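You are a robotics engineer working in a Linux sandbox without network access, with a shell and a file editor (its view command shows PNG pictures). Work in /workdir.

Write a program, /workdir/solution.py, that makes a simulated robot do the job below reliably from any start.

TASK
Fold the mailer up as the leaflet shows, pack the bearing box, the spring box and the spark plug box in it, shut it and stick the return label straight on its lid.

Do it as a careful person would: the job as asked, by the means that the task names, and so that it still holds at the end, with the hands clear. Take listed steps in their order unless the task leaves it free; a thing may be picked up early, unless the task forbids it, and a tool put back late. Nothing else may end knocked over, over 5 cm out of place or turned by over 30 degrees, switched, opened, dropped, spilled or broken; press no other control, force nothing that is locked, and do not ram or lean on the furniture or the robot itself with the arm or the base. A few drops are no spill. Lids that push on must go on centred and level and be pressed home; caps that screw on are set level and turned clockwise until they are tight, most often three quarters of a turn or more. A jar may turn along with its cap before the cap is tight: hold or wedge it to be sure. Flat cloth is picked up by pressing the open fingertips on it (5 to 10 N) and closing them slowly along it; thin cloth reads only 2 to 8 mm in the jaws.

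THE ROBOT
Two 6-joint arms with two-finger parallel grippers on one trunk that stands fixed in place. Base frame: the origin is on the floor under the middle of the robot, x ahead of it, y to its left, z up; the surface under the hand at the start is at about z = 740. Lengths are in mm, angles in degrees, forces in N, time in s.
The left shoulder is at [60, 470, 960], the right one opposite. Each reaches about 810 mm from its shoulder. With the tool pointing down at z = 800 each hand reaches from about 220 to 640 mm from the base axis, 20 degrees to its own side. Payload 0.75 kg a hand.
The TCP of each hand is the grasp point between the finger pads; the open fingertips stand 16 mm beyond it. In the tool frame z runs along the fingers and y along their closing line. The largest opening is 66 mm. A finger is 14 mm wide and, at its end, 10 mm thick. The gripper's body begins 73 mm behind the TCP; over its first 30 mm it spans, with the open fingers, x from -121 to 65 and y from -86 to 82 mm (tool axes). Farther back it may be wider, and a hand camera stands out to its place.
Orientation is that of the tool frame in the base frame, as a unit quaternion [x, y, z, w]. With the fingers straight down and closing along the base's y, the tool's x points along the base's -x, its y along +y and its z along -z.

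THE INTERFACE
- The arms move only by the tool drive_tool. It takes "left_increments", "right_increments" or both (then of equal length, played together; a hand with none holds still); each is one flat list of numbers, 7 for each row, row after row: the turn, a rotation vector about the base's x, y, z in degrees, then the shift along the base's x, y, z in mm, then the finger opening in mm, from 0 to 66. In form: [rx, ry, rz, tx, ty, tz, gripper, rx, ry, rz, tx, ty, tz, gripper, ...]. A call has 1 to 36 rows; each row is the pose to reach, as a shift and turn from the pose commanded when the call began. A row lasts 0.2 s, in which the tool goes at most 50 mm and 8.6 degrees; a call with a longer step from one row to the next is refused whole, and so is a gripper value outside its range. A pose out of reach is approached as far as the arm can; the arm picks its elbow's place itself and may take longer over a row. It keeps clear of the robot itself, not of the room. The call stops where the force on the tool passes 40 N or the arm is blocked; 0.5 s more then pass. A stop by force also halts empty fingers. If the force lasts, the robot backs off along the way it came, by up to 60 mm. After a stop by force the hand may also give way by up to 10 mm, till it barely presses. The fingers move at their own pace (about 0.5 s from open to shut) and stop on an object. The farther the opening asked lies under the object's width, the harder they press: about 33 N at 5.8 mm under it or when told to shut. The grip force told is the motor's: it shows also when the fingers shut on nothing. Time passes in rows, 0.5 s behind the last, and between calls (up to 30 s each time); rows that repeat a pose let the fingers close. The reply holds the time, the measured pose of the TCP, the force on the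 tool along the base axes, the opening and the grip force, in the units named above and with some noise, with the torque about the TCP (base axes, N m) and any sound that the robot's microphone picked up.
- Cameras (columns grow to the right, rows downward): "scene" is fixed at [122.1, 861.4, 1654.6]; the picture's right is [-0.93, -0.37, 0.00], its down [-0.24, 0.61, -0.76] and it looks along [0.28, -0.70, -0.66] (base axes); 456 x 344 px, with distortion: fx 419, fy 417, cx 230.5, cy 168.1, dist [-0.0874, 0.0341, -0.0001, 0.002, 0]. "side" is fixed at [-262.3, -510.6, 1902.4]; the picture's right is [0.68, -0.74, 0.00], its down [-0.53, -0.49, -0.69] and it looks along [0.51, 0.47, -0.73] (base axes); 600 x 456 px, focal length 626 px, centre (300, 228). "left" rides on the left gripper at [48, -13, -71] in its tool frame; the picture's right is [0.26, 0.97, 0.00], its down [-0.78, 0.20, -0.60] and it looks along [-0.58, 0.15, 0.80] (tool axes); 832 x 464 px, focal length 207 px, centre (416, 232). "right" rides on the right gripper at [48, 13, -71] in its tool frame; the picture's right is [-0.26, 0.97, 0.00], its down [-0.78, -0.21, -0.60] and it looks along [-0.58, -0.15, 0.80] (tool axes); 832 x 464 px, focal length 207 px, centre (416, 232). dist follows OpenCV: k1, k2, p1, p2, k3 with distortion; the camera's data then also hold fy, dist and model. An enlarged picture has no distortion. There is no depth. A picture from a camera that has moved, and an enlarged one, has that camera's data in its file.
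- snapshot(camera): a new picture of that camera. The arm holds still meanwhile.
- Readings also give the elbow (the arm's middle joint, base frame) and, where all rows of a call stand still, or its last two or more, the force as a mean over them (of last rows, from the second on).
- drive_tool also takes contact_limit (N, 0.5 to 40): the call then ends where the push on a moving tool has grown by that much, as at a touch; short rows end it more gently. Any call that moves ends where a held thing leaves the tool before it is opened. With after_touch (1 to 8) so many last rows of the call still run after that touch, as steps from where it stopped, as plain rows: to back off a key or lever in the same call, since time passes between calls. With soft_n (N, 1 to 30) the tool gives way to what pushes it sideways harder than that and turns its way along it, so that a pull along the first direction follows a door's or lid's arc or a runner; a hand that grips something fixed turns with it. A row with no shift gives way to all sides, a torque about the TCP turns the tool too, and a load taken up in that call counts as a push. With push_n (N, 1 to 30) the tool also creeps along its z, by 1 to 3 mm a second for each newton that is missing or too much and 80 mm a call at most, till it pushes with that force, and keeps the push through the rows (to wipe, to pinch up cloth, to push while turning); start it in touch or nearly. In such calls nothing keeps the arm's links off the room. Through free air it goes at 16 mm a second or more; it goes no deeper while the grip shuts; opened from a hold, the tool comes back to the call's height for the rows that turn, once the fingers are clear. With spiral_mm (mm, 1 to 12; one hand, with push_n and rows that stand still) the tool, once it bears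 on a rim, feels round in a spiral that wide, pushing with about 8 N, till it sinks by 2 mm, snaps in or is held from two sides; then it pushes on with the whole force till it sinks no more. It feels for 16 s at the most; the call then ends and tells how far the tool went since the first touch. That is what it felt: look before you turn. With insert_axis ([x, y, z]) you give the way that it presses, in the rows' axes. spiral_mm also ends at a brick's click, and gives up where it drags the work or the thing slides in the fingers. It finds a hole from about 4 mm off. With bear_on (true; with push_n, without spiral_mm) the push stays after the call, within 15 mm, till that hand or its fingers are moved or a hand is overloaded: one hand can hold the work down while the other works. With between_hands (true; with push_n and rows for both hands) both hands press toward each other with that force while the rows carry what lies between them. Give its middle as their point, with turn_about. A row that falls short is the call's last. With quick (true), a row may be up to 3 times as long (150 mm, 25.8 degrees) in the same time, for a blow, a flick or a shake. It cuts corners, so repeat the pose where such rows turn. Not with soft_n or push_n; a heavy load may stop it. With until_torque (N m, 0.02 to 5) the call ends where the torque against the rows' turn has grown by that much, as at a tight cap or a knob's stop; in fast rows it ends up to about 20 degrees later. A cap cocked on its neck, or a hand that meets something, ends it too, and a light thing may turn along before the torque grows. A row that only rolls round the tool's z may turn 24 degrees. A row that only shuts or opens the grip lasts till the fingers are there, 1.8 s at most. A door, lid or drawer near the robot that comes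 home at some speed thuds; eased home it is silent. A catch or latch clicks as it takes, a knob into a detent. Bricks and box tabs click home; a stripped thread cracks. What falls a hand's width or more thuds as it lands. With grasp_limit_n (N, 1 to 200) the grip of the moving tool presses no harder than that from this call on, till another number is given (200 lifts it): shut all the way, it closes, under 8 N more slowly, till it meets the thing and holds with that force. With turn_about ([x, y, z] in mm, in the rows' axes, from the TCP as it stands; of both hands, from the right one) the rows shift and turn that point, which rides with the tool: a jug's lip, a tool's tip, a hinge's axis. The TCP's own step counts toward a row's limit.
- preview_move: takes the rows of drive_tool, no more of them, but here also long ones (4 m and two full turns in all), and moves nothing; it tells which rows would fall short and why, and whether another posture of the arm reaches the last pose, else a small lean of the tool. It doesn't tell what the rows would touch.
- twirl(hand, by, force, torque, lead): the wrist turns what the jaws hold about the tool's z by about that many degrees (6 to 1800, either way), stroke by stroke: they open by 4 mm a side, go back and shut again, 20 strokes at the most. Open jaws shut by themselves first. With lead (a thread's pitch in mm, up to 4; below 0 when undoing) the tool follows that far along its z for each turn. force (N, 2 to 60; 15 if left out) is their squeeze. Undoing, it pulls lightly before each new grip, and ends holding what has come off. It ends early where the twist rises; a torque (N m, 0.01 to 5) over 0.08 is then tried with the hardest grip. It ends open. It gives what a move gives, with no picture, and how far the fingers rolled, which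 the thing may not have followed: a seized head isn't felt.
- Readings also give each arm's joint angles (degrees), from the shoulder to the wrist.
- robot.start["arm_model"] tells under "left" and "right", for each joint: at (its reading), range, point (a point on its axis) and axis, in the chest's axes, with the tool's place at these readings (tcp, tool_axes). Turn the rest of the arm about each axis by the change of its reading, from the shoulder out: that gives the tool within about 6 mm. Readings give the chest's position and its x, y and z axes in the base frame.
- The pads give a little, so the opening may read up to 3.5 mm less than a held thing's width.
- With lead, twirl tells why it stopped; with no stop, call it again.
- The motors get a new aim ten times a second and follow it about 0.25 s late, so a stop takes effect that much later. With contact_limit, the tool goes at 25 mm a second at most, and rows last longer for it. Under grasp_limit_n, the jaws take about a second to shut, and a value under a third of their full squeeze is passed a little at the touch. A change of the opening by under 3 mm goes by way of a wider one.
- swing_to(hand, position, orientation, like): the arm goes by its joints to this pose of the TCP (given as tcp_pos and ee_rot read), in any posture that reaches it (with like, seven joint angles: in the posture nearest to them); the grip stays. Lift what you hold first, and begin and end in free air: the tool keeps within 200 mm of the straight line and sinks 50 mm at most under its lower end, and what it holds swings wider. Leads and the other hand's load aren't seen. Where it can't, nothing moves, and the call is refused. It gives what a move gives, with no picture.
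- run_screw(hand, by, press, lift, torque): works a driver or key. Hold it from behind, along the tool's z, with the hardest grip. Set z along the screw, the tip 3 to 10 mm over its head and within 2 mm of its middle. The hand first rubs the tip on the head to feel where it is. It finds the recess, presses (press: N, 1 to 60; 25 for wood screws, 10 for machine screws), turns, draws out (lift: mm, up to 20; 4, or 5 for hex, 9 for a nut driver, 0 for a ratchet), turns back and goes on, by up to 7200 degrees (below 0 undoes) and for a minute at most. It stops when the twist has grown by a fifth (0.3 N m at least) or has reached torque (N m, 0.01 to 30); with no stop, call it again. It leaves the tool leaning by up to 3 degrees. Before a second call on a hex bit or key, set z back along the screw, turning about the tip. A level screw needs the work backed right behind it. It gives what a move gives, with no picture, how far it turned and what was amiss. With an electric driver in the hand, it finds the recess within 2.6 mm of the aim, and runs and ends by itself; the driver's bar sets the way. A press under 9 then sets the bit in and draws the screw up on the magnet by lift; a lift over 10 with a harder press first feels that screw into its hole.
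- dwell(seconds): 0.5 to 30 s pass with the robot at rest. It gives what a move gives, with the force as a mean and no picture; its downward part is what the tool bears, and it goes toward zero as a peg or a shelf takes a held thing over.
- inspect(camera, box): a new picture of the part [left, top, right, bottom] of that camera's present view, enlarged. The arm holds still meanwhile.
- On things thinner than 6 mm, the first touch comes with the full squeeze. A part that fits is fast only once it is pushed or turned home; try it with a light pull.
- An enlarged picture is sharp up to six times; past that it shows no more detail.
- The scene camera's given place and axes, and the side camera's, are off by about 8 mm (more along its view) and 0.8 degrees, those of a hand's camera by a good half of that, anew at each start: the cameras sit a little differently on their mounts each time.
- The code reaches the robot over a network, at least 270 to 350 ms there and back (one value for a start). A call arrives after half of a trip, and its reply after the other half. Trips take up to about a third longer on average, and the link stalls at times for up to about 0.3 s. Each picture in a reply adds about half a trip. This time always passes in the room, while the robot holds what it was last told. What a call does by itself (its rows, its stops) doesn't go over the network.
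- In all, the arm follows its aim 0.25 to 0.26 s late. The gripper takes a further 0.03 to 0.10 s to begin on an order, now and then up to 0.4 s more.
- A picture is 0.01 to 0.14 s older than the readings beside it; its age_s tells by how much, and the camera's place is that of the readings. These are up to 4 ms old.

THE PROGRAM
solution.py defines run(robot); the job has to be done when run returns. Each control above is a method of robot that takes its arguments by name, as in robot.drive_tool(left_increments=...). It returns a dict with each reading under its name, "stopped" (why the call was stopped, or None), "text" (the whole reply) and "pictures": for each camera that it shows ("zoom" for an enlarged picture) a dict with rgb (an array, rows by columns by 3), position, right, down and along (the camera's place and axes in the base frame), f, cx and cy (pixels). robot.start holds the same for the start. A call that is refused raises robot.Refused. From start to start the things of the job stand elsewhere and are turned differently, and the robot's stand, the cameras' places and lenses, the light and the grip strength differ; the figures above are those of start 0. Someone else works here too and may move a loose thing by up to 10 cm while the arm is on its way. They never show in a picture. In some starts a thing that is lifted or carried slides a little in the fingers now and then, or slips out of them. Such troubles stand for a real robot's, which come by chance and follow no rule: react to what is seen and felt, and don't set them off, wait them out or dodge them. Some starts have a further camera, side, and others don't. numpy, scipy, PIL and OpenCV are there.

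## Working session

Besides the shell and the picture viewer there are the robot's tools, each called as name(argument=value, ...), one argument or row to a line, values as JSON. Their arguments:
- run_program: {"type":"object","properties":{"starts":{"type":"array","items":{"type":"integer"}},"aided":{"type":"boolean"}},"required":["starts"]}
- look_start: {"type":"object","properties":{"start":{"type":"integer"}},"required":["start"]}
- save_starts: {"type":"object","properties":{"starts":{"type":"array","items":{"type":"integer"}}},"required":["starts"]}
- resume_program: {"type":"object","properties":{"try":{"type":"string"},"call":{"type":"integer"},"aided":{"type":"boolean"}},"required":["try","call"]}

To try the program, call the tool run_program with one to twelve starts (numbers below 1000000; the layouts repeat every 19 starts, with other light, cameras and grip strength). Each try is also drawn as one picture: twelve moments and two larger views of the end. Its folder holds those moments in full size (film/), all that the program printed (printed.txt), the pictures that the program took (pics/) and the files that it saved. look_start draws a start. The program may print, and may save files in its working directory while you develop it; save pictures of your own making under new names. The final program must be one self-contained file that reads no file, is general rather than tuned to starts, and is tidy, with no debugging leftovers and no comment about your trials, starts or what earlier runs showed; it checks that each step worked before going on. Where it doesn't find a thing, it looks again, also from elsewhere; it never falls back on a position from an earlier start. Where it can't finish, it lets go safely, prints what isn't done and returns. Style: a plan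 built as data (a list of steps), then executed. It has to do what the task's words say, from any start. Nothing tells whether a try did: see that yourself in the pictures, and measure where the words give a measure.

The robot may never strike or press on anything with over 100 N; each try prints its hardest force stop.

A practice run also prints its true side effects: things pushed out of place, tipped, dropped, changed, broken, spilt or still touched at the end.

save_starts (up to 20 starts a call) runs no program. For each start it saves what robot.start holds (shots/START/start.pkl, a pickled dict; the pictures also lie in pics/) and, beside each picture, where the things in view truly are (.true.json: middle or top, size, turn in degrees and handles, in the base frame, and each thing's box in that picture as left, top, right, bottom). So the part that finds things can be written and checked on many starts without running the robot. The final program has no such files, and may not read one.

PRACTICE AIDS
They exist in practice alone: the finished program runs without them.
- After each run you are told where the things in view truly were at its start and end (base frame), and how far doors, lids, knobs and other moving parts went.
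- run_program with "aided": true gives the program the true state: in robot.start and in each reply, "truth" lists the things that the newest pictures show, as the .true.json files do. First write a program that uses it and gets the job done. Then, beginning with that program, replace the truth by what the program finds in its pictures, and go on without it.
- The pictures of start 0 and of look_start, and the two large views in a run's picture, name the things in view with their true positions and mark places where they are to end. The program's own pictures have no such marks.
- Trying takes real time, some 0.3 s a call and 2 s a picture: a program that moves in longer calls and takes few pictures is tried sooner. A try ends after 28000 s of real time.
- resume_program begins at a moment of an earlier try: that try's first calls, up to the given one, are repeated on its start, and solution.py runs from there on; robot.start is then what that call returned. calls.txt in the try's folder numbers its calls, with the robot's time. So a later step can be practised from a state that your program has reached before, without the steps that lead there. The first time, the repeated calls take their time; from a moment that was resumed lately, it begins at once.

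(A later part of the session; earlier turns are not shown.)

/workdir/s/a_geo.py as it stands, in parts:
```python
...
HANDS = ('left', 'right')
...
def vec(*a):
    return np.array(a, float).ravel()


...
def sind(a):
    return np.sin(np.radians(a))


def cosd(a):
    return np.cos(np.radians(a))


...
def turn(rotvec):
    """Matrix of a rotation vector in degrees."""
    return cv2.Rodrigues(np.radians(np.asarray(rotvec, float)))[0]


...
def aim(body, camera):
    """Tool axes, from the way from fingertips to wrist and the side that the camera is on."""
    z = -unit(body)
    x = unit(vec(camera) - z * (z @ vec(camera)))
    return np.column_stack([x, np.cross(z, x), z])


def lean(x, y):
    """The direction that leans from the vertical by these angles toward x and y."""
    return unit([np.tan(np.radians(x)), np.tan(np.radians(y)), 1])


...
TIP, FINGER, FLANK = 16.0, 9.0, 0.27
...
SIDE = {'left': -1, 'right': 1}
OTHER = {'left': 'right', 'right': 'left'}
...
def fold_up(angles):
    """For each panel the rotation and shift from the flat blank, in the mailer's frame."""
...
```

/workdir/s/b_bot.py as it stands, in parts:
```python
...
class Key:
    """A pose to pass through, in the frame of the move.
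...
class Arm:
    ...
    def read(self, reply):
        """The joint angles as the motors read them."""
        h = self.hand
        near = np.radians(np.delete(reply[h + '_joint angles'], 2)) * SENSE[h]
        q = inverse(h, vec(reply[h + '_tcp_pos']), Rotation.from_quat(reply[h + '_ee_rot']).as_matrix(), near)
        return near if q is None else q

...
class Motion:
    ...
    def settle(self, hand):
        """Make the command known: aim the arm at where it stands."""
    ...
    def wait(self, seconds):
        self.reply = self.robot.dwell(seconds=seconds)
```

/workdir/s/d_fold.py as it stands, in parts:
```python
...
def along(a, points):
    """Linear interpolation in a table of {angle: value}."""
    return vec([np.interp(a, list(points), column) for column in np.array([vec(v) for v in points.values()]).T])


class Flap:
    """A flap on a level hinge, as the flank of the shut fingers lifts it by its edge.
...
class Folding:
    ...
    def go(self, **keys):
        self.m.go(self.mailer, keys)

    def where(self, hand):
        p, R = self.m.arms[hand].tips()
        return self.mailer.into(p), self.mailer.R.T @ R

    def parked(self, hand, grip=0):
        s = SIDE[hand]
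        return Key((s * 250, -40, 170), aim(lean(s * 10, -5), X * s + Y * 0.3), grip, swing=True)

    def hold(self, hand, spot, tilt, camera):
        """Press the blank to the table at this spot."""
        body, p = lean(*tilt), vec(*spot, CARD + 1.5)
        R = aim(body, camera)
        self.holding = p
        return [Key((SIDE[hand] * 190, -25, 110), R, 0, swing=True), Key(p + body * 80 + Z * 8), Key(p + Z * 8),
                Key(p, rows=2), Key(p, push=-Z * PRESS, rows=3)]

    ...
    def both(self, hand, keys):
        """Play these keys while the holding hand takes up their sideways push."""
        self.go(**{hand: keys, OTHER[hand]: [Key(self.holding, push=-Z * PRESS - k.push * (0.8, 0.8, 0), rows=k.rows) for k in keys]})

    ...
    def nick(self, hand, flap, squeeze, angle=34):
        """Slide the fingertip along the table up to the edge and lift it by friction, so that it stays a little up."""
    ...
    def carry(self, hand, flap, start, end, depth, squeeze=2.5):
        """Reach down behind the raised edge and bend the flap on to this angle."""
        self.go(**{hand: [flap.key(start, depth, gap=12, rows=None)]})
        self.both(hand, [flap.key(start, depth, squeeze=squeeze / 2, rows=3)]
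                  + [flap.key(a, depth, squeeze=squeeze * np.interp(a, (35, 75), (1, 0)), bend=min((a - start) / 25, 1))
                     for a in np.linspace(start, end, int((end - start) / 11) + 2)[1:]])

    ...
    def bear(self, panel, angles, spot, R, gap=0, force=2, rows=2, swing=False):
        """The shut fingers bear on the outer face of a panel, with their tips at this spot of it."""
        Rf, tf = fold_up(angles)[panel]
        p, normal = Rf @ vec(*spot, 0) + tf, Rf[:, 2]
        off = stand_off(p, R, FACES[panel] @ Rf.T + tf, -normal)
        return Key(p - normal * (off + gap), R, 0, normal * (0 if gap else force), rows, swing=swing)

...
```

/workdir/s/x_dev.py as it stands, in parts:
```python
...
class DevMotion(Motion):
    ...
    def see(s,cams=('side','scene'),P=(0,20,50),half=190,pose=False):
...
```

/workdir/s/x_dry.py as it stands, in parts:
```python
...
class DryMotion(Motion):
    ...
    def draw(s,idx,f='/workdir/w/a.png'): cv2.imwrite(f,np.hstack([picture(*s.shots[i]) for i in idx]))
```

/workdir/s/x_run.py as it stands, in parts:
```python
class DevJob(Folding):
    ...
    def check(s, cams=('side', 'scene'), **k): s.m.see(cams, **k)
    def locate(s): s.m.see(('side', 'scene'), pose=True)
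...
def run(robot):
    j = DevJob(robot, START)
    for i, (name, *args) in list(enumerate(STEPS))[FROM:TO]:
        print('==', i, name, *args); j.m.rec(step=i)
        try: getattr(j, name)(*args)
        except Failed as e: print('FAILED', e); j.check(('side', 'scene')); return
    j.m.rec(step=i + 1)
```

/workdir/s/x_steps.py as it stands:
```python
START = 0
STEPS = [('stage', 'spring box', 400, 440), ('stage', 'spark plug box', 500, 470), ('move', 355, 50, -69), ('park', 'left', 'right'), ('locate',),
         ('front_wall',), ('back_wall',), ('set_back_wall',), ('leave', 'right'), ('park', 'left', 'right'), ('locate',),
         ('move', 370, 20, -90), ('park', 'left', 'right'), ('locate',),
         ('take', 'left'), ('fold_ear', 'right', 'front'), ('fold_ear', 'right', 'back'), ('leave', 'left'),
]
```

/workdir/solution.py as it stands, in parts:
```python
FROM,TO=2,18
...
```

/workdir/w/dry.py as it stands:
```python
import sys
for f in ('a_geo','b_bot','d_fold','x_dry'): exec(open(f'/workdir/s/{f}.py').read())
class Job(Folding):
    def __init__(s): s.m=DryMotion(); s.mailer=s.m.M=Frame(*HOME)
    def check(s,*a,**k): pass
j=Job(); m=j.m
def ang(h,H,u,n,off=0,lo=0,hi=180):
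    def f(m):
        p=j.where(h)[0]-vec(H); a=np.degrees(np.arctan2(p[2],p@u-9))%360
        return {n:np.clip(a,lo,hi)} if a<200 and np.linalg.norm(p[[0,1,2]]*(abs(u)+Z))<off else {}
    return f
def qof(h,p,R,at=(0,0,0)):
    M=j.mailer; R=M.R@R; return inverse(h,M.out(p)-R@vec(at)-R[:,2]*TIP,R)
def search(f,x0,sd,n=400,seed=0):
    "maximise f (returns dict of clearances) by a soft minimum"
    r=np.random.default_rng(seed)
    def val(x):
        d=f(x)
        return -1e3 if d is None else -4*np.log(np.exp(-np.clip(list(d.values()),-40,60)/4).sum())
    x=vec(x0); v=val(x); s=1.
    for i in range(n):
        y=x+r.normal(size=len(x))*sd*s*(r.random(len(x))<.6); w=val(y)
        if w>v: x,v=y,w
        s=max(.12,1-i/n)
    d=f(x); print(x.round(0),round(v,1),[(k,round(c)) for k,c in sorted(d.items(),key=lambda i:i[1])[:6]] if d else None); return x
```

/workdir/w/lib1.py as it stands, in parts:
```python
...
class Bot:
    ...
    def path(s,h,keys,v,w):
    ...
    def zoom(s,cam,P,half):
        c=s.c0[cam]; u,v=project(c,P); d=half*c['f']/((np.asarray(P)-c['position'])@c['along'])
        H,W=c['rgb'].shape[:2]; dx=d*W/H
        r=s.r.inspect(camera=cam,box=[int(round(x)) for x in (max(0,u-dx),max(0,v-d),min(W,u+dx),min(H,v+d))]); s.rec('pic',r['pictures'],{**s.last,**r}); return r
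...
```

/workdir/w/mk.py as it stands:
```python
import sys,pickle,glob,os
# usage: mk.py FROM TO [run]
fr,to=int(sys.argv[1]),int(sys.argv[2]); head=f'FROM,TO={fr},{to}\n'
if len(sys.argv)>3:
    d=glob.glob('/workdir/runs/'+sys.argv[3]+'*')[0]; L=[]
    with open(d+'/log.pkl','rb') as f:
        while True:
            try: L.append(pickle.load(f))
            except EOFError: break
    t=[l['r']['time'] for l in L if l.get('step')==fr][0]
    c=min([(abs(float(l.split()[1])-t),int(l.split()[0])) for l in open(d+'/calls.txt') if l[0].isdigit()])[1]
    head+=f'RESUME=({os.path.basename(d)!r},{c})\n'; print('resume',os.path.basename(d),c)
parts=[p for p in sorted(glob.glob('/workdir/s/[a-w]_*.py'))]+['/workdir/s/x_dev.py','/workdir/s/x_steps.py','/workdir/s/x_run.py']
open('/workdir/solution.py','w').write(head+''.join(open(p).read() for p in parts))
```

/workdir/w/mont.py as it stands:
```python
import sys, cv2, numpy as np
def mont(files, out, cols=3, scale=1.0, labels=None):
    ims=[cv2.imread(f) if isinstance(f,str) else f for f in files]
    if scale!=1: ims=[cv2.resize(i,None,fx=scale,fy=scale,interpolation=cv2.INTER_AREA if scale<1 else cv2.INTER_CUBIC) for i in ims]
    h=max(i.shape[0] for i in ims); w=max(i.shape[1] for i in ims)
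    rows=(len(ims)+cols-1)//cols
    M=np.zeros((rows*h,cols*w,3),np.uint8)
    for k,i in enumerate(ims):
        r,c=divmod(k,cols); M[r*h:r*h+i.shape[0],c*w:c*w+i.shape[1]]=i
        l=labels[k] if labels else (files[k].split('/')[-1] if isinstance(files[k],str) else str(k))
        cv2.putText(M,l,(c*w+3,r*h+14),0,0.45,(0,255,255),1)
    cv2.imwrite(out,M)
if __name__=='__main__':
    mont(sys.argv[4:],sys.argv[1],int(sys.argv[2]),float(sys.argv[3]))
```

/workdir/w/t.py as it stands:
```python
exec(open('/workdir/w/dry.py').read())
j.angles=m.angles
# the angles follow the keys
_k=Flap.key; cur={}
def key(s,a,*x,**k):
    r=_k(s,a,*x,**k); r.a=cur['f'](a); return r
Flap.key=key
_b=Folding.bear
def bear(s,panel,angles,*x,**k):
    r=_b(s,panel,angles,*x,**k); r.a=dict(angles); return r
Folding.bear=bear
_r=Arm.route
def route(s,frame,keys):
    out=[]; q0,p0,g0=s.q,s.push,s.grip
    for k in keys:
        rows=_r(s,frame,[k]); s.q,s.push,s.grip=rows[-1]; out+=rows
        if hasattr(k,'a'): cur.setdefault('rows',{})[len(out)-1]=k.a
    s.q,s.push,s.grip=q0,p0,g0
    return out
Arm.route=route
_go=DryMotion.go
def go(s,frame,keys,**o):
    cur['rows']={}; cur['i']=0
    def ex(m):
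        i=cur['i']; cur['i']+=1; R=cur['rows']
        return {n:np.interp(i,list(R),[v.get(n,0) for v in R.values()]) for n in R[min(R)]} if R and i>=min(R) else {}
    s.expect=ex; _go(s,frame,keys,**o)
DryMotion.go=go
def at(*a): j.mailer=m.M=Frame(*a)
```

resume_program(
  try="029_start0",
  call=10,
  aided=true,
)

```text
start 0: the program ran to its end; ended at 304 s after 70 calls; force stops 0; side effects: none; picture: runs/035_start0/film.png
truly, at the start (base frame, mm): mailer middle [374.0, -22.0, 741.0], turned -84.0 degrees; bearing box middle [595.0, 392.0, 749.0], turned -48.0 degrees; mailer inside top [378.0, -21.0, 743.0], turned -84.0 degrees; spring box middle [424.0, 280.0, 749.0], turned 48.0 degrees; spark plug box middle [605.0, 232.0, 751.0], turned 101.0 degrees; return label middle [554.0, -312.0, 815.0], turned -120.0 degrees; mailer front wall middle [287.0, -30.0, 741.0], turned to 0.0 degrees (shut 90.0, open 0.0); mailer right outer wall middle [388.0, -156.0, 741.0], turned to -0.0 degrees (shut 90.0, open 0.0); mailer right front ear middle [300.0, -155.0, 741.0], turned to -0.0 degrees (shut 90.0, open 0.0); mailer right wall top middle [391.0, -191.0, 741.0], turned to 0.0 degrees (shut 90.0, open 0.0); mailer back wall middle [462.0, -13.0, 741.0], turned to -0.0 degrees (shut 90.0, open 0.0); mailer right back ear middle [473.0, -138.0, 741.0], turned to 0.0 degrees (shut 90.0, open 0.0); mailer right inner wall middle [394.0, -225.0, 741.0], turned to 0.0 degrees (shut 90.0, open 0.0); mailer left front ear middle [276.0, 94.0, 741.0], turned to -0.0 degrees (shut 90.0, open 0.0); mailer left outer wall middle [361.0, 113.0, 741.0], turned to -0.0 degrees (shut 90.0, open 0.0); mailer left back ear middle [448.0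, 111.0, 741.0], turned to 0.0 degrees (shut 90.0, open 0.0)
truly, at the end (base frame, mm): mailer middle [374.0, 23.0, 741.0], turned -85.0 degrees; bearing box middle [595.0, 392.0, 749.0], turned -48.0 degrees; mailer inside top [378.0, 23.0, 743.0], turned -85.0 degrees; spring box middle [408.0, 439.0, 749.0], turned 47.0 degrees; spark plug box middle [505.0, 467.0, 751.0], turned 101.0 degrees; return label middle [554.0, -312.0, 815.0], turned -120.0 degrees; mailer right inner wall middle [393.0, -180.0, 742.0], turned to 0.1 degrees (shut 90.0, open 0.0); mailer right wall top middle [390.0, -146.0, 742.0], turned to -0.1 degrees (shut 90.0, open 0.0); mailer right outer wall middle [387.0, -112.0, 742.0], turned to 0.0 degrees (shut 90.0, open 0.0); mailer right back ear middle [428.0, -72.0, 779.0], turned to 91.1 degrees (shut 90.0, open 0.0); mailer right lid wing middle [483.0, -83.0, 852.0], turned to 0.2 degrees (shut 90.0, open 0.0); mailer left front ear middle [297.0, 141.0, 770.0], turned to -6.3 degrees (shut 90.0, open 0.0); mailer left inner wall middle [356.0, 226.0, 742.0], turned to 0.1 degrees (shut 90.0, open 0.0); mailer right front ear middle [344.0, -78.0, 777.0], turned to 94.0 degrees (shut 90.0, open 0.0); mailer left wall top middle [359.0, 192.0, 742.0], turned to -0.1 degrees (shut 90.0, open 0.0); mailer left outer wall middle [362.0, 157.0, 742.0], turned to 0.0 degrees (shut 90.0, open 0.0)
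truly, parts that move: mailer front wall turns from 90 (shut) to 0 (open) degrees: 0 at the start, 0 to 143 on the way, 76.8 at the end; mailer right outer wall turns from 90 (shut) to 0 (open) degrees: -0 at the start, -1.1 to 0.4 on the way, 0 at the end; mailer right front ear turns from 90 (shut) to 0 (open) degrees: -0 at the start, -18.2 to 157 on the way, 94 at the end; mailer right wall top turns from 90 (shut) to 0 (open) degrees: 0 at the start, -0.5 to 0.2 on the way, -0.1 at the end; mailer back wall turns from 90 (shut) to 0 (open) degrees: -0 at the start, -0 to 81.2 on the way, 66.9 at the end; mailer right back ear turns from 90 (shut) to 0 (open) degrees: 0 at the start, -6.1 to 152.4 on the way, 91.1 at the end; mailer right inner wall turns from 90 (shut) to 0 (open) degrees: 0 at the start, 0 to 0.7 on the way, 0.1 at the end; mailer left front ear turns from 90 (shut) to 0 (open) degrees: -0 at the start, -6.4 to 0.1 on the way, -6.3 at the end
2,2,0] r[428,-140,827] e[0,-1,0]
== 3 park left right
t51 l[-251,-40,169] e[-1,0,-1] r[250,-40,170] e[0,0,0]
== 4 locate
     | ([370.0, 34.0, 742.0], -74.0, 0) [366.2  34.7 -74. ]
== 5 front_wall
t64 l[20,26,4] e[0,0,-1] r[251,-40,171] e[1,0,1]
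t68 r[88,-135,1] e[0,-1,-1]
t74 r[86,-137,18] e[-2,1,0] l[20,26,4] e[0,0,-1]
    front=9 | ([370.0, 34.0, 741.0], -74.0, 0) 
t76 r[86,-143,5] e[-1,0,0]
t83 r[88,-23,35] e[0,0,2] l[20,26,4] e[0,0,-1]
    rfe=-13 front=141 | ([370.0, 34.0, 741.0], -73.0, 0) 
t103 r[86,-100,88] e[0,1,0] l[20,27,4] e[0,1,0]
    rfe=-6 front=85 lfe=-6 | ([371.0, 34.0, 741.0], -73.0, 0) 
== 6 back_wall
t115 l[-250,-39,170] e[0,1,0] r[252,-41,170] e[2,-1,0]
t122 r[0,-2,4] e[0,-1,-1]
t128 l[-111,229,0] e[0,1,-1]
t134 l[-110,228,49] e[0,1,-1] r[0,-1,4] e[0,0,-1]
    front=85 back=5 rfe=-6 lfe=-6 | ([370.0, 32.0, 741.0], -72.0, 0) 
t137 l[-108,239,5] e[0,0,0]
t141 l[-102,86,150] e[2,1,2] r[0,-1,4] e[0,0,-1]
    lw=3 front=85 back=76 lid=10 rfe=-6 | ([370.0, 32.0, 741.0], -72.0, 0) 
t146 l[-106,221,106] e[0,1,1] r[0,-1,3] e[0,0,-1]
    front=85 back=30 rfe=-6 lfe=-6 | ([370.0, 32.0, 741.0], -72.0, 0) 
== 7 set_back_wall
t161 r[205,0,3] e[0,0,-2]
t168 l[-61,255,56] e[1,-1,2]
t174 l[-63,-109,109] e[-1,2,0] r[205,0,3] e[0,0,-2]
    rbe=-4 lfe=-6 rfe=-6 lid=16 | ([365.0, 30.0, 742.0], -73.0, 0) 
t195 l[-172,133,219] e[0,-1,0]
    rfe=-6 back=81 front=79 | ([365.0, 30.0, 741.0], -73.0, 0) 
== 8 leave right
t199 r[191,-24,111] e[1,1,1]
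== 9 park left right
t207 l[-250,-41,170] e[0,-1,0] r[251,-42,170] e[1,-2,0]
== 10 locate
    rfe=-6 lfe=-6 | ([365.0, 30.0, 741.0], -73.0, 0) [361.1  30.7 -72.9]
== 11 move 370 20 -90
t214 l[305,223,837] e[3,-2,0] r[422,-163,836] e[1,0,0]
t220 l[370,223,827] e[0,0,0] r[371,-184,826] e[1,-1,-1]
== 12 park left right
t225 l[-250,-40,170] e[0,0,0] r[250,-39,169] e[0,1,-1]
== 13 locate
    rfe=-6 lfe=-6 | ([374.0, 22.0, 741.0], -85.0, 0) [370.6  23.2 -84.8]
== 14 take left
t232 l[-47,-3,4] e[1,1,-1] r[250,-39,170] e[0,1,0]
== 15 fold_ear right front
t242 r[67,-36,23] e[0,-3,-1]
    rfe=156 front=77 back=79 lfe=-6 | ([374.0, 23.0, 741.0], -85.0, 0) 
t262 r[185,-25,58] e[-1,-2,1]
    front=77 back=79 lfe=-6 rfe=94 | ([374.0, 23.0, 741.0], -85.0, 0) 
== 16 fold_ear right back
t279 r[75,40,24] e[2,2,1]
    rbe=150 rfe=94 front=77 back=71 lfe=-6 | ([374.0, 23.0, 741.0], -85.0, 0) 
t299 r[187,34,59] e[0,0,1]
    front=77 back=67 lfe=-6 rbe=91 | ([374.0, 23.0, 741.0], -85.0, 0) 
== 17 leave left
t304 l[-190,-24,109] e[0,1,-1]
```

```bash
cd /workdir; ls runs/035_start0/pics | tail -22 | tr '\n' ' '; D=runs/035_start0/pics; python3 w/mont.py w/a.png 4 0.75 $(ls $D/*.png | tail -10 | head -8)
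```

```text
078_zoom.json 078_zoom.png 083_zoom.json 083_zoom.png 084_zoom.json 084_zoom.png 089_zoom.json 089_zoom.png 090_zoom.json 090_zoom.png 094_zoom.json 094_zoom.png 095_zoom.json 095_zoom.png 099_zoom.json 099_zoom.png 100_zoom.json 100_zoom.png 104_zoom.json 104_zoom.png 105_zoom.json 105_zoom.png 
```

View /workdir/w/a.png

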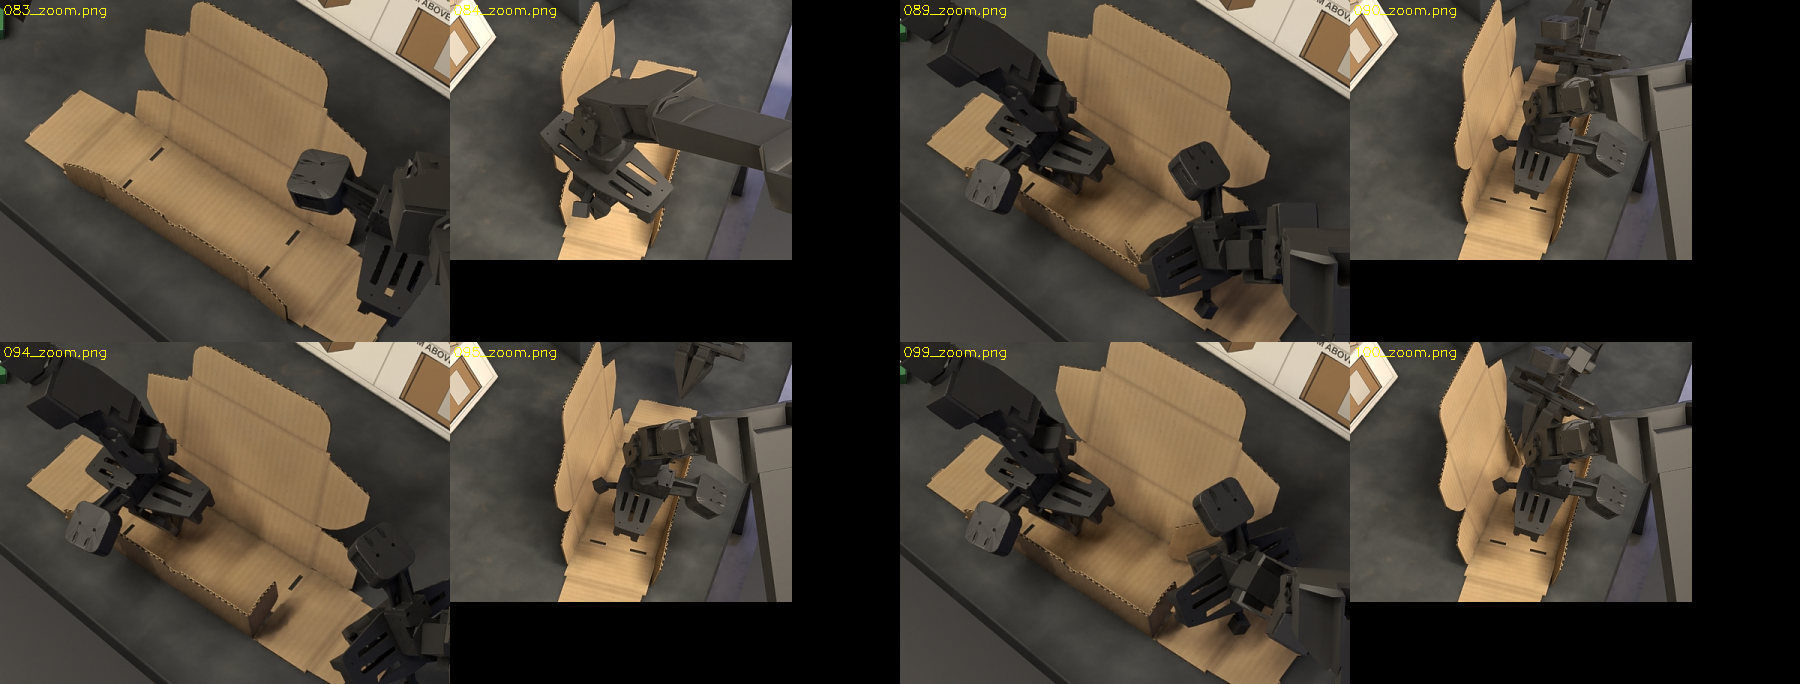

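```bash
cd /workdir
cat >> s/d_fold.py <<'E'

    def raise_side(self, hand):
        s = SIDE[hand]
        flap = Flap((s * 103.3, -4), s * X, 130, 1.4, {0: (-s * 8, 0), 34: (-s * 5, 0), 60: (s * 6, -5), 85: (s * 20, -8)}, Y)
        self.nick(hand, flap, 4, 40)
        self.check()
        self.carry(hand, flap, 6, 85, 12, 2.2)
        self.check()

        def key(outer, hook, **how):
            angles = {f'{hand} outer': outer, f'{hand} top': hook / 2, f'{hand} inner': hook / 2}
            return self.bear(f'{hand} inner', angles, (s * 219, -4), aim(lean(s * 20, -8), Y), force=3, **how)
        self.both(hand, [key(90, a) for a in np.linspace(15, 105, 8)])
        self.check()
        self.m.wait(8)
        self.both(hand, [key(*a, gap=1, rows=1) for a in np.linspace((90, 100), (90, 55), 4)]
                  + [key(*a, gap=1, rows=1) for a in np.linspace((80, 48), (42, 40), 5)] + [key(42, 40, gap=25)])
        self.check()

    def roll_side(self, hand, reach=30):
        s = SIDE[hand]

        def key(hook, shift=0, rows=2):
            angles = {f'{hand} outer': 90, f'{hand} top': hook / 2, f'{hand} inner': hook / 2}
            placed = fold_up(angles)
            a, b = (placed[f'{hand} {panel}'][0] @ vec(s * x, -4, 0) + placed[f'{hand} {panel}'][1]
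                    for panel, x in (('outer', 166.2 - reach), ('inner', 173.1 + reach)))
            R = aim(vec(s * cosd(hook / 2), -0.15, sind(hook / 2)), Y)
            return Key((a + b) / 2 + X * s * shift, R, min(66, np.linalg.norm(a - b)), R[:, 2] * np.interp(hook, (45, 150), (4, 1)), rows)
        start = key(50, 85, None)
        self.go(**{hand: [Key(start.p + (s * 20, 0, 50), start.R, start.grip), Key(start.p), key(50, 0, 8)] + [key(a) for a in (65, 80, 95, 110)]})
        self.check()
        self.go(**{hand: [key(a) for a in np.linspace(120, 180, 7)]})
        self.check()
        self.go(**{hand: [Key(grip=0, rows=1), Key(rows=4)]})
        self.check()
        self.go(**{hand: [Key(grip=30, rows=2), Key(rows=2), Key(key(180).p + (0, -10, 70))]})
        self.check()
E
cat >> s/x_run.py <<'E'
DevJob.hold_at = lambda s, h, spot, tilt, cam: s.go(**{h: s.hold(h, spot, tilt, cam), OTHER[h]: [s.parked(OTHER[h])]})
E
cat > w/t2.py <<'E'
exec(open('/workdir/w/t.py').read())
m.angles.update(front=82,back=82,lid=2)
for P in ((370,20,-88),):
  print(P); at(*P)
  for h in HANDS:
    s=SIDE[h]
    m.angles.update({f'{a} {w} ear':0 for a in HANDS for w in ('front','back')}); m.angles.update({f'{h} {w} ear':92 for w in ('front','back')})
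    m.angles.update({f'{a} {w}':0 for a in HANDS for w in ('outer','top','inner')})
    m.limit=-99; j.go(left=[j.parked('left')],right=[j.parked('right')]); m.limit=12
    cur['f']=lambda a:{h+' outer':a}
    try:
      j.go(**{OTHER[h]:j.hold(OTHER[h],(-s*75,-4),(-s*18,-11),Y)})
      j.raise_side(h); m.angles.update({h+' outer':90,h+' top':90,h+' inner':90}); j.roll_side(h)
    except Failed as e: print(e)
E
python3 w/t2.py
```

```text
(370, 20, -88)
#1 n27 
#2 n19 
#3 n25 l.fing/linner=-2@7
#4 n2 l.fing/linner=4@0
#5 n19 l.fing/linner=-2@3
#6 n16 l.fing/linner=-3@0
#7 n11 l.fing/linner=1@8
the left hand cannot go straight to [359. 216. 853.]
#9 n27 
#10 n19 
#11 n25 r.fing/rinner=-2@7
#12 n2 r.fing/rinner=4@0
#13 n19 r.fing/rinner=-2@3
#14 n16 r.fing/rinner=-3@0
#15 n11 r.fing/rinner=1@6
the right hand cannot go straight to [ 373. -177.  853.]
```

```bash
cd /workdir; sed -i 's/Key(start.p + (s \* 20, 0, 50), start.R, start.grip), Key(start.p)/Key(start.p + (s * 20, 0, 50), start.R, start.grip, swing=True), Key(start.p)/' s/d_fold.py; cat >> w/t2.py <<'E'
for i in (6,7,8,9,10): print(np.degrees(m.shots[i][0]['left'][0]).round())
m.draw([-5,-4,-3])
E
python3 w/t2.py
```

```text
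(370, 20, -88)
#1 n27 
#2 n19 
#3 n25 l.fing/linner=-2@7
#4 n2 l.fing/linner=4@0
#5 n19 l.fing/linner=-2@3
#6 n16 l.fing/linner=-3@0
#7 n11 l.fing/linner=1@8
#8 n39 l.fing/louter=1@33 l.fing/lfront ear=3@35 l.fing/linner=4@31 l.fing/lback ear=6@30
the left hand cannot go straight to [363. 115. 776.]
#10 n27 
#11 n19 
#12 n25 r.fing/rinner=-2@7
#13 n2 r.fing/rinner=4@0
#14 n19 r.fing/rinner=-2@3
#15 n16 r.fing/rinner=-3@0
#16 n11 r.fing/rinner=1@6
#17 n39 r.fing/router=1@33 r.fing/rfront ear=3@34 r.fing/rinner=4@31 r.fing/rback ear=6@30
the right hand cannot go straight to [369. -75. 776.]
[-50.  28. 101. -12.  30. 136.]
[-34.  10. 125. -24.  29. 162.]
[-42.  26. 118. 103. -18.  24.]
[-34.  -6. 124.  -6.  52.  74.]
[-50.  33. 107.  -8.  19. 133.]
```

```bash
cd /workdir; python3 - <<'E'
p='s/d_fold.py'; t=open(p).read()
t=t[:t.index("    def raise_side")]+'''    def raise_side(self, hand):
        s = SIDE[hand]
        flap = Flap((s * 103.3, -4), s * X, 130, 1.4, {0: (-s * 8, 0), 34: (-s * 5, 0), 60: (s * 6, -5), 85: (s * 14, -8)}, Y)
        self.nick(hand, flap, 4, 40)
        self.check()
        self.carry(hand, flap, 6, 85, 12, 2.2)
        self.check()

    def roll_side(self, hand):
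        """One fingertip rolls the inner wall over while the other comes to back the outer wall; then they pinch."""
        s = SIDE[hand]

        def key(hook, grip=None, rows=2):
            reach, tilt, slack, force = along(hook, {10: (48, 14, 60, 2), 70: (44, 14, 15, 3), 100: (42, 14, 0, 3), 180: (38, 0, 0, 0)})
            Rf, tf = fold_up({f'{hand} outer': 90, f'{hand} top': hook / 2, f'{hand} inner': hook / 2})[f'{hand} inner']
            tip = Rf @ vec(s * (173.1 + reach), -4, 0) + tf - Rf[:, 2] * FINGER * max(0, cosd(hook + tilt))
            R = turn(Y * s * tilt) @ aim(lean(0, -8), Y)
            grip = min(66, (104.8 - s * tip[0]) / cosd(tilt) + slack) if grip is None else grip
            return Key(tip, R, grip, Rf[:, 2] * force, rows, (0, -s * np.sign(R[0, 1]) * grip / 2, 0))
        self.go(**{hand: [key(10, 0), key(15, rows=6)] + [key(a) for a in np.linspace(30, 120, 7)]})
        self.check()
        self.go(**{hand: [key(a) for a in np.linspace(130, 180, 6)]})
        self.check()
        self.go(**{hand: [Key(grip=0, rows=1), Key(rows=4)]})
        self.check()
        p = self.where(hand)[0]
        self.go(**{hand: [Key(grip=30, rows=2), Key(rows=2), Key(p + (0, -10, 70))]})
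        self.check()
'''
open(p,'w').write(t)
E
sed -i 's/for i in (6,7,8,9,10)/for i in (2,3,5,6,7)/; s/m.draw.*/m.draw([-5,-4,-3])/' w/t2.py; python3 w/t2.py
```

```text
(370, 20, -88)
#1 n27 
#2 n19 
#3 n25 l.fing/linner=-2@7
#4 n2 l.fing/linner=4@0
#5 n19 l.fing/linner=-2@3
#6 n22 l.fing/louter=-1@20 l.fing/ltop=3@19 l.fing/lfront ear=4@19 l.fing/linner=5@19 l.fing/lback ear=7@21
#7 n12 l.fing/louter=-0@9 l.fing/linner=0@11 l.fing/ltop=0@11 l.fing/lfront ear=2@11 l.fing/lback ear=4@11
#8 n5 l.fing/louter=-5@0 l.fing/linner=-5@1 l.fing/ltop=-5@1 l.fing/lfront ear=-3@1 l.fing/lback ear=3@1
#9 n7 l.fing/linner=3@0 l.fing/louter=3@0 l.fing/ltop=3@0 l.fing/lfront ear=5@0 l.fing/lback ear=5@0
#11 n27 
#12 n19 
#13 n25 r.fing/rinner=-2@7
#14 n2 r.fing/rinner=4@0
#15 n19 r.fing/rinner=-2@3
#16 n22 r.fing/router=-1@20 r.fing/rtop=3@19 r.fing/rfront ear=4@20 r.fing/rinner=5@19 r.fing/rback ear=7@21
#17 n12 r.fing/router=-0@9 r.fing/rinner=0@11 r.fing/rtop=0@11 r.fing/rfront ear=2@11 r.fing/rback ear=4@11
#18 n5 r.fing/rinner=-5@0 r.fing/router=-5@0 r.fing/rtop=-5@0 r.fing/rfront ear=-3@0 r.fing/rback ear=3@0
#19 n7 r.fing/rinner=3@0 r.fing/router=3@0 r.fing/rtop=3@0 r.fing/rback ear=5@0 r.fing/rfront ear=5@0
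[-38.  29. 114.   9.  43. 133.]
[-37.  22. 115.   7.  47. 136.]
[-45.  16. 109.  -6.  40. 136.]
[-50.  30. 101.   0.  36. 127.]
[-52.  34.  97.   9.  45. 120.]
```

```bash
cd /workdir; python3 - <<'E'
p='s/x_steps.py'; t=open(p).read()
t=t.rstrip().rstrip(']')+"""         ('hold_at', 'left', (-75, -4), (-18, -11), Y), ('raise_side', 'right'), ('roll_side', 'right'), ('leave', 'left'), ('park', 'left', 'right'), ('locate',),
]
"""
open(p,'w').write(t)
E
python3 w/mk.py 18 24 035
```

```text
resume 035_start0 80
```

resume_program(
  try="035_start0",
  call=80,
  aided=true,
)

```text
start 0: the program ran to its end; ended at 349 s after 25 calls; force stops 0; side effects: none; picture: runs/036_start0/film.png
truly, at the start (base frame, mm): mailer middle [374.0, -22.0, 741.0], turned -84.0 degrees; bearing box middle [595.0, 392.0, 749.0], turned -48.0 degrees; mailer inside top [378.0, -21.0, 743.0], turned -84.0 degrees; spring box middle [424.0, 280.0, 749.0], turned 48.0 degrees; spark plug box middle [605.0, 232.0, 751.0], turned 101.0 degrees; return label middle [554.0, -312.0, 815.0], turned -120.0 degrees; mailer front wall middle [287.0, -30.0, 741.0], turned to 0.0 degrees (shut 90.0, open 0.0); mailer right outer wall middle [388.0, -156.0, 741.0], turned to -0.0 degrees (shut 90.0, open 0.0); mailer right front ear middle [300.0, -155.0, 741.0], turned to -0.0 degrees (shut 90.0, open 0.0); mailer right wall top middle [391.0, -191.0, 741.0], turned to 0.0 degrees (shut 90.0, open 0.0); mailer back wall middle [462.0, -13.0, 741.0], turned to -0.0 degrees (shut 90.0, open 0.0); mailer right back ear middle [473.0, -138.0, 741.0], turned to 0.0 degrees (shut 90.0, open 0.0); mailer right inner wall middle [394.0, -225.0, 741.0], turned to 0.0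 degrees (shut 90.0, open 0.0); mailer left front ear middle [276.0, 94.0, 741.0], turned to -0.0 degrees (shut 90.0, open 0.0); mailer left outer wall middle [361.0, 113.0, 741.0], turned to -0.0 degrees (shut 90.0, open 0.0); mailer left back ear middle [448.0, 111.0, 741.0], turned to 0.0 degrees (shut 90.0, open 0.0)
truly, at the end (base frame, mm): mailer middle [381.0, 25.0, 741.0], turned -84.0 degrees; bearing box middle [595.0, 392.0, 749.0], turned -48.0 degrees; mailer inside top [385.0, 25.0, 743.0], turned -84.0 degrees; spring box middle [408.0, 439.0, 749.0], turned 47.0 degrees; spark plug box middle [505.0, 467.0, 751.0], turned 101.0 degrees; return label middle [554.0, -312.0, 815.0], turned -120.0 degrees; mailer left inner wall middle [361.0, 228.0, 742.0], turned to 0.1 degrees (shut 90.0, open 0.0); mailer right inner wall middle [402.0, -178.0, 746.0], turned to -1.5 degrees (shut 90.0, open 0.0); mailer left front ear middle [301.0, 142.0, 769.0], turned to -5.4 degrees (shut 90.0, open 0.0); mailer left wall top middle [364.0, 194.0, 742.0], turned to -0.1 degrees (shut 90.0, open 0.0); mailer right wall top middle [398.0, -144.0, 745.0], turned to -0.3 degrees (shut 90.0, open 0.0); mailer left lid wing middle [467.0, 149.0, 852.0], turned to 1.2 degrees (shut 90.0, open 0.0); mailer right front ear middle [350.0, -80.0, 778.0], turned to 87.5 degrees (shut 90.0, open 0.0); mailer right lid wing middle [491.0, -80.0, 852.0], turned to 0.1 degrees (shut 90.0, open 0.0); mailer left outer wall middle [368.0, 159.0, 742.0], turned to 0.0 degrees (shut 90.0, open 0.0); mailer right outer wall middle [395.0, -109.0, 743.0], turned to 3.2 degrees (shut 90.0, open 0.0)
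truly, parts that move: mailer front wall turns from 90 (shut) to 0 (open) degrees: 0 at the start, 0 to 142.7 on the way, 72.1 at the end; mailer right outer wall turns from 90 (shut) to 0 (open) degrees: -0 at the start, -1 to 3.2 on the way, 3.2 at the end; mailer right front ear turns from 90 (shut) to 0 (open) degrees: -0 at the start, -17.4 to 162.9 on the way, 87.5 at the end; mailer right wall top turns from 90 (shut) to 0 (open) degrees: 0 at the start, -0.4 to 0.1 on the way, -0.3 at the end; mailer back wall turns from 90 (shut) to 0 (open) degrees: -0 at the start, -0 to 75.3 on the way, 66.8 at the end; mailer right back ear turns from 90 (shut) to 0 (open) degrees: 0 at the start, -6.6 to 138.4 on the way, 82.3 at the end; mailer right inner wall turns from 90 (shut) to 0 (open) degrees: 0 at the start, -1.5 to 0.7 on the way, -1.5 at the end; mailer left front ear turns from 90 (shut) to 0 (open) degrees: -0 at the start, -5.5 to -0 on the way, -5.4 at the end
== 18 hold_at left (-75, -4) (-18, -11) [0. 1. 0.]
t305 l[-75,-5,4] e[0,-1,-1] r[249,-39,171] e[-1,1,1]
== 19 raise_side right
t310 r[248,-4,1] e[1,0,-1]
t316 r[247,-2,42] e[-1,2,1] l[-75,-5,4] e[0,-1,-1]
    ri=-2 lfe=-5 front=72 back=67 ro=3 | ([380.0, 26.0, 741.0], -84.0, 0) 
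t318 r[259,-5,4] e[1,-1,1]
t323 r[124,-2,118] e[-1,0,2] l[-75,-5,4] e[0,-1,-1]
    lfe=-5 front=72 rfe=98 back=67 rbe=82 | ([380.0, 26.0, 741.0], -84.0, 0) 
== 20 roll_side right
t329 r[86,-4,41] e[3,0,-3] g44
    rfe=98 rbe=82 ro=3 lfe=-5 front=72 back=67 | ([380.0, 26.0, 741.0], -84.0, 0) 
t333 r[100,-4,26] e[1,0,-1] g9
    rfe=88 ro=3 rbe=82 lfe=-5 front=72 ri=-2 | ([380.0, 26.0, 741.0], -84.0, 0) 
t336 r[99,-4,26] e[-1,0,0] g2
    rfe=87 ro=3 rbe=82 lfe=-5 front=72 ri=-2 | ([380.0, 26.0, 741.0], -84.0, 0) 
t340 r[100,-15,96] e[1,-1,-1] g30
    lfe=-5 rfe=88 front=72 rbe=82 back=67 ro=3 | ([380.0, 26.0, 741.0], -84.0, 0) 
== 21 leave left
t344 l[-189,-25,108] e[1,0,-2]
== 22 park left right
t348 l[-250,-40,169] e[0,0,-1] r[250,-41,170] e[0,-1,0]
== 23 locate
    ri=-2 lfe=-5 rfe=88 ro=3 | ([381.0, 25.0, 741.0], -84.0, 0) [377.5  25.7 -84.2]
```

```bash
cd /workdir
python3 - <<'E'
p='s/x_run.py'; t=open(p).read()
t=t.replace("    j = DevJob(robot, START)\n","    j = DevJob(robot, START)\n    if FROM: j.locate()\n")
open(p,'w').write(t)
E
python3 w/mk.py 18 20 035;  D=runs/036_start0/pics; python3 w/mont.py w/a.png 4 0.75 $(ls $D/*zoom.png | head -4)
```

```text
resume 035_start0 80
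```

resume_program(
  try="035_start0",
  call=80,
  aided=true,
)

```text
start 0: the program ran to its end; ended at 326 s after 11 calls; force stops 0; side effects: return box is still touched; picture: runs/037_start0/film.png
truly, at the start (base frame, mm): mailer middle [374.0, -22.0, 741.0], turned -84.0 degrees; bearing box middle [595.0, 392.0, 749.0], turned -48.0 degrees; mailer inside top [378.0, -21.0, 743.0], turned -84.0 degrees; spring box middle [424.0, 280.0, 749.0], turned 48.0 degrees; spark plug box middle [605.0, 232.0, 751.0], turned 101.0 degrees; return label middle [554.0, -312.0, 815.0], turned -120.0 degrees; mailer front wall middle [287.0, -30.0, 741.0], turned to 0.0 degrees (shut 90.0, open 0.0); mailer right outer wall middle [388.0, -156.0, 741.0], turned to -0.0 degrees (shut 90.0, open 0.0); mailer right front ear middle [300.0, -155.0, 741.0], turned to -0.0 degrees (shut 90.0, open 0.0); mailer right wall top middle [391.0, -191.0, 741.0], turned to 0.0 degrees (shut 90.0, open 0.0); mailer back wall middle [462.0, -13.0, 741.0], turned to -0.0 degrees (shut 90.0, open 0.0); mailer right back ear middle [473.0, -138.0, 741.0], turned to 0.0 degrees (shut 90.0, open 0.0); mailer right inner wall middle [394.0, -225.0, 741.0], turned to 0.0 degrees (shut 90.0, open 0.0); mailer left front ear middle [276.0, 94.0, 741.0], turned to -0.0 degrees (shut 90.0, open 0.0); mailer left outer wall middle [361.0, 113.0, 741.0], turned to -0.0 degrees (shut 90.0, open 0.0); mailer left back ear middle [448.0, 111.0, 741.0], turned to 0.0 degrees (shut 90.0, open 0.0)
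truly, at the end (base frame, mm): mailer middle [380.0, 25.0, 741.0], turned -84.0 degrees; bearing box middle [595.0, 392.0, 749.0], turned -48.0 degrees; mailer inside top [384.0, 26.0, 743.0], turned -84.0 degrees; spring box middle [408.0, 439.0, 749.0], turned 47.0 degrees; spark plug box middle [505.0, 467.0, 751.0], turned 101.0 degrees; return label middle [554.0, -312.0, 815.0], turned -120.0 degrees; mailer left outer wall middle [366.0, 160.0, 742.0], turned to 0.0 degrees (shut 90.0, open 0.0); mailer left front ear middle [300.0, 143.0, 769.0], turned to -5.4 degrees (shut 90.0, open 0.0); mailer left back ear middle [436.0, 157.0, 769.0], turned to -1.0 degrees (shut 90.0, open 0.0); mailer left wall top middle [363.0, 194.0, 742.0], turned to -0.1 degrees (shut 90.0, open 0.0); mailer front wall middle [314.0, 19.0, 771.0], turned to 72.3 degrees (shut 90.0, open 0.0); mailer right lid wing middle [490.0, -79.0, 852.0], turned to 0.1 degrees (shut 90.0, open 0.0); mailer right front ear middle [348.0, -75.0, 778.0], turned to 97.7 degrees (shut 90.0, open 0.0); mailer right back ear middle [436.0, -73.0, 779.0], turned to 82.3 degrees (shut 90.0, open 0.0); mailer back wall middle [449.0, 33.0, 771.0], turned to 66.9 degrees (shut 90.0, open 0.0); mailer left inner wall middle [359.0, 229.0, 742.0], turned to 0.1 degrees (shut 90.0, open 0.0)
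truly, parts that move: mailer front wall turns from 90 (shut) to 0 (open) degrees: 0 at the start, 0 to 72.3 on the way, 72.3 at the end; mailer right outer wall turns from 90 (shut) to 0 (open) degrees: -0 at the start, -0 to 4 on the way, 4 at the end; mailer right front ear turns from 90 (shut) to 0 (open) degrees: -0 at the start, -0 to 97.7 on the way, 97.7 at the end; mailer right wall top turns from 90 (shut) to 0 (open) degrees: 0 at the start, -1.6 to 0 on the way, -1.6 at the end; mailer back wall turns from 90 (shut) to 0 (open) degrees: -0 at the start, -0 to 66.9 on the way, 66.9 at the end; mailer right back ear turns from 90 (shut) to 0 (open) degrees: 0 at the start, 0 to 82.4 on the way, 82.3 at the end; mailer right inner wall turns from 90 (shut) to 0 (open) degrees: 0 at the start, -1.5 to 0 on the way, -1.5 at the end; mailer left front ear turns from 90 (shut) to 0 (open) degrees: -0 at the start, -5.4 to -0 on the way, -5.4 at the end
    rbe=82 lfe=-5 rfe=98 | ([380.0, 26.0, 741.0], -84.0, 0) [376.3  26.7 -84.1]
== 18 hold_at left (-75, -4) (-18, -11) [0. 1. 0.]
t307 l[-75,-5,4] e[0,-1,-1] r[249,-40,171] e[-1,0,1]
== 19 raise_side right
t312 r[249,-4,0] e[2,0,-1]
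t317 r[248,-2,42] e[-1,2,0] l[-75,-5,4] e[0,-1,-1]
    ri=-2 lfe=-5 rt=-2 front=72 back=67 ro=4 | ([380.0, 25.0, 741.0], -84.0, 0) 
t320 r[259,-5,3] e[1,-1,0]
t325 r[124,-2,118] e[-2,0,1] l[-75,-5,4] e[0,-1,-1]
    lfe=-5 front=72 rfe=98 rbe=82 back=67 | ([380.0, 25.0, 741.0], -84.0, 0)
```

```bash
cd /workdir; cat >> s/x_run.py <<'E'
def _probe(s, hand, sq, tilt, y=-4):
    S = SIDE[hand]
    flap = Flap((S * 103.3, y), S * X, 130, 1, {0: (S * tilt, 0)}, Y)
    s.go(**{hand: [flap.key(0, gap=8, rise=60, rows=None, swing=True), flap.key(0, gap=8, rise=8, rows=None), flap.key(0, gap=6, rise=2), flap.key(0, gap=5, down=3)]})
    for K in ([flap.key(0, squeeze=sq / 2, down=3, rows=3), flap.key(0, squeeze=sq, down=2, rows=2)], [flap.key(0, squeeze=sq), flap.key(3, squeeze=sq, bend=.3)],
              [flap.key(a, squeeze=sq, bend=1) for a in (7, 13)], [flap.key(a, squeeze=sq, bend=1.4) for a in (20, 30)], [flap.key(a, squeeze=sq, bend=1.4) for a in (40,)], [flap.key(28, squeeze=sq * .7), flap.key(18), flap.key(18, gap=12)]):
        s.both(hand, K); print(s.mailer.R.T @ s.m.reply[hand + '_force']); s.m.see((hand, 'side'), P=(S * 190, 0, 20), half=90)
DevJob.probe = _probe
E
sed -i "s/('raise_side', 'right'), /('probe', 'right', 4, -8), ('raise_side', 'right'), /" s/x_steps.py; python3 w/mk.py 18 20 035
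```

```text
resume 035_start0 80
```

resume_program(
  try="035_start0",
  call=80,
  aided=true,
)

```text
start 0: the program ran to its end; ended at 328 s after 22 calls; force stops 0; side effects: return box is still touched; picture: runs/038_start0/film.png
truly, at the start (base frame, mm): mailer middle [374.0, -22.0, 741.0], turned -84.0 degrees; bearing box middle [595.0, 392.0, 749.0], turned -48.0 degrees; mailer inside top [378.0, -21.0, 743.0], turned -84.0 degrees; spring box middle [424.0, 280.0, 749.0], turned 48.0 degrees; spark plug box middle [605.0, 232.0, 751.0], turned 101.0 degrees; return label middle [554.0, -312.0, 815.0], turned -120.0 degrees; mailer front wall middle [287.0, -30.0, 741.0], turned to 0.0 degrees (shut 90.0, open 0.0); mailer right outer wall middle [388.0, -156.0, 741.0], turned to -0.0 degrees (shut 90.0, open 0.0); mailer right front ear middle [300.0, -155.0, 741.0], turned to -0.0 degrees (shut 90.0, open 0.0); mailer right wall top middle [391.0, -191.0, 741.0], turned to 0.0 degrees (shut 90.0, open 0.0); mailer back wall middle [462.0, -13.0, 741.0], turned to -0.0 degrees (shut 90.0, open 0.0); mailer right back ear middle [473.0, -138.0, 741.0], turned to 0.0 degrees (shut 90.0, open 0.0); mailer right inner wall middle [394.0, -225.0, 741.0], turned to 0.0 degrees (shut 90.0, open 0.0); mailer left front ear middle [276.0, 94.0, 741.0], turned to -0.0 degrees (shut 90.0, open 0.0); mailer left outer wall middle [361.0, 113.0, 741.0], turned to -0.0 degrees (shut 90.0, open 0.0); mailer left back ear middle [448.0, 111.0, 741.0], turned to 0.0 degrees (shut 90.0, open 0.0)
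truly, at the end (base frame, mm): mailer middle [381.0, 26.0, 741.0], turned -84.0 degrees; bearing box middle [595.0, 392.0, 749.0], turned -48.0 degrees; mailer inside top [385.0, 26.0, 743.0], turned -84.0 degrees; spring box middle [408.0, 439.0, 749.0], turned 47.0 degrees; spark plug box middle [505.0, 467.0, 751.0], turned 101.0 degrees; return label middle [554.0, -312.0, 815.0], turned -120.0 degrees; mailer left outer wall middle [366.0, 160.0, 742.0], turned to 0.0 degrees (shut 90.0, open 0.0); mailer right inner wall middle [403.0, -177.0, 744.0], turned to -0.5 degrees (shut 90.0, open 0.0); mailer left front ear middle [300.0, 143.0, 769.0], turned to -5.4 degrees (shut 90.0, open 0.0); mailer left back ear middle [435.0, 157.0, 769.0], turned to -1.0 degrees (shut 90.0, open 0.0); mailer left wall top middle [362.0, 195.0, 742.0], turned to -0.1 degrees (shut 90.0, open 0.0); mailer right wall top middle [399.0, -143.0, 743.0], turned to -0.9 degrees (shut 90.0, open 0.0); mailer front wall middle [315.0, 19.0, 771.0], turned to 72.3 degrees (shut 90.0, open 0.0); mailer back wall middle [449.0, 33.0, 771.0], turned to 66.8 degrees (shut 90.0, open 0.0); mailer left inner wall middle [359.0, 229.0, 742.0], turned to 0.1 degrees (shut 90.0, open 0.0); mailer right outer wall middle [395.0, -108.0, 742.0], turned to 1.7 degrees (shut 90.0, open 0.0)
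truly, parts that move: mailer front wall turns from 90 (shut) to 0 (open) degrees: 0 at the start, 0 to 72.3 on the way, 72.3 at the end; mailer right outer wall turns from 90 (shut) to 0 (open) degrees: -0 at the start, -0 to 8 on the way, 1.7 at the end; mailer right front ear turns from 90 (shut) to 0 (open) degrees: -0 at the start, -0 to 97.7 on the way, 97.7 at the end; mailer right wall top turns from 90 (shut) to 0 (open) degrees: 0 at the start, -0.9 to 6.1 on the way, -0.9 at the end; mailer back wall turns from 90 (shut) to 0 (open) degrees: -0 at the start, -0 to 66.8 on the way, 66.8 at the end; mailer right back ear turns from 90 (shut) to 0 (open) degrees: 0 at the start, 0 to 82.4 on the way, 82.4 at the end; mailer right inner wall turns from 90 (shut) to 0 (open) degrees: 0 at the start, -0.5 to 5.5 on the way, -0.5 at the end; mailer left front ear turns from 90 (shut) to 0 (open) degrees: -0 at the start, -5.4 to -0 on the way, -5.4 at the end
    rbe=82 lfe=-5 rfe=98 | ([380.0, 26.0, 741.0], -84.0, 0) [376.3  26.7 -84.1]
== 18 hold_at left (-75, -4) (-18, -11) [0. 1. 0.]
t306 l[-75,-5,4] e[0,-1,-1] r[249,-40,170] e[-1,0,0]
== 19 probe right 4 -8
t311 r[249,-5,0] e[2,-1,-1]
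t313 r[242,-6,1] e[0,-2,-1] l[-75,-4,4] e[0,0,0]
[ 3.5 -0.7 -2.9]
    lfe=-5 front=72 back=67 | ([380.0, 26.0, 741.0], -84.0, 0) 
t316 r[242,-5,9] e[0,-1,0] l[-75,-4,4] e[0,0,0]
[ 4.5  1.7 -3.8]
    ri=2 rt=2 lfe=-5 front=72 back=67 | ([381.0, 26.0, 741.0], -84.0, 0) 
t318 r[238,-5,31] e[-1,-1,0] l[-75,-4,4] e[0,0,0]
[ 3.5 -1.1 -5.1]
    ri=6 lfe=-5 rt=6 front=72 ro=8 back=67 | ([381.0, 26.0, 741.0], -84.0, 0) 
t321 r[222,-7,66] e[-4,-3,0] l[-75,-5,4] e[0,-1,0]
[ 0.8 -0.8 -4.6]
    lfe=-5 front=72 back=67 ro=2 | ([381.0, 26.0, 741.0], -84.0, 0) 
t323 r[209,-8,84] e[-4,-4,-1] l[-75,-5,4] e[0,-1,0]
[ 0.2 -0.  -4. ]
    lfe=-5 front=72 back=67 ro=2 | ([381.0, 26.0, 741.0], -84.0, 0) 
t326 r[248,-3,42] e[0,1,1] l[-75,-5,3] e[0,-1,-1]
[-4.3  6.2 -2.2]
    lfe=-5 front=72 back=67 ro=2 | ([381.0, 26.0, 741.0], -84.0, 0)
```

```bash
cd /workdir; D=runs/038_start0/pics; ls $D/*.png | tr '\n' ' '; python3 - <<'E'
import sys,glob,cv2; sys.path.insert(0,'w'); from mont import mont
Z=sorted(glob.glob('runs/038_start0/pics/*zoom.png'))[2:6]; R=sorted(f for f in glob.glob('runs/038_start0/pics/*right.png'))[-6:-2]
mont([cv2.imread(f) for f in Z]+[cv2.resize(cv2.imread(f)[150:378,266:566],None,fx=2,fy=2) for f in R],'w/a.png',4,.75)
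E
```

```text
runs/038_start0/pics/109_zoom.png runs/038_start0/pics/110_zoom.png runs/038_start0/pics/115_right.png runs/038_start0/pics/116_zoom.png runs/038_start0/pics/118_right.png runs/038_start0/pics/119_zoom.png runs/038_start0/pics/121_right.png runs/038_start0/pics/122_zoom.png runs/038_start0/pics/124_right.png runs/038_start0/pics/125_zoom.png runs/038_start0/pics/127_right.png runs/038_start0/pics/128_zoom.png runs/038_start0/pics/130_right.png runs/038_start0/pics/131_zoom.png 
```

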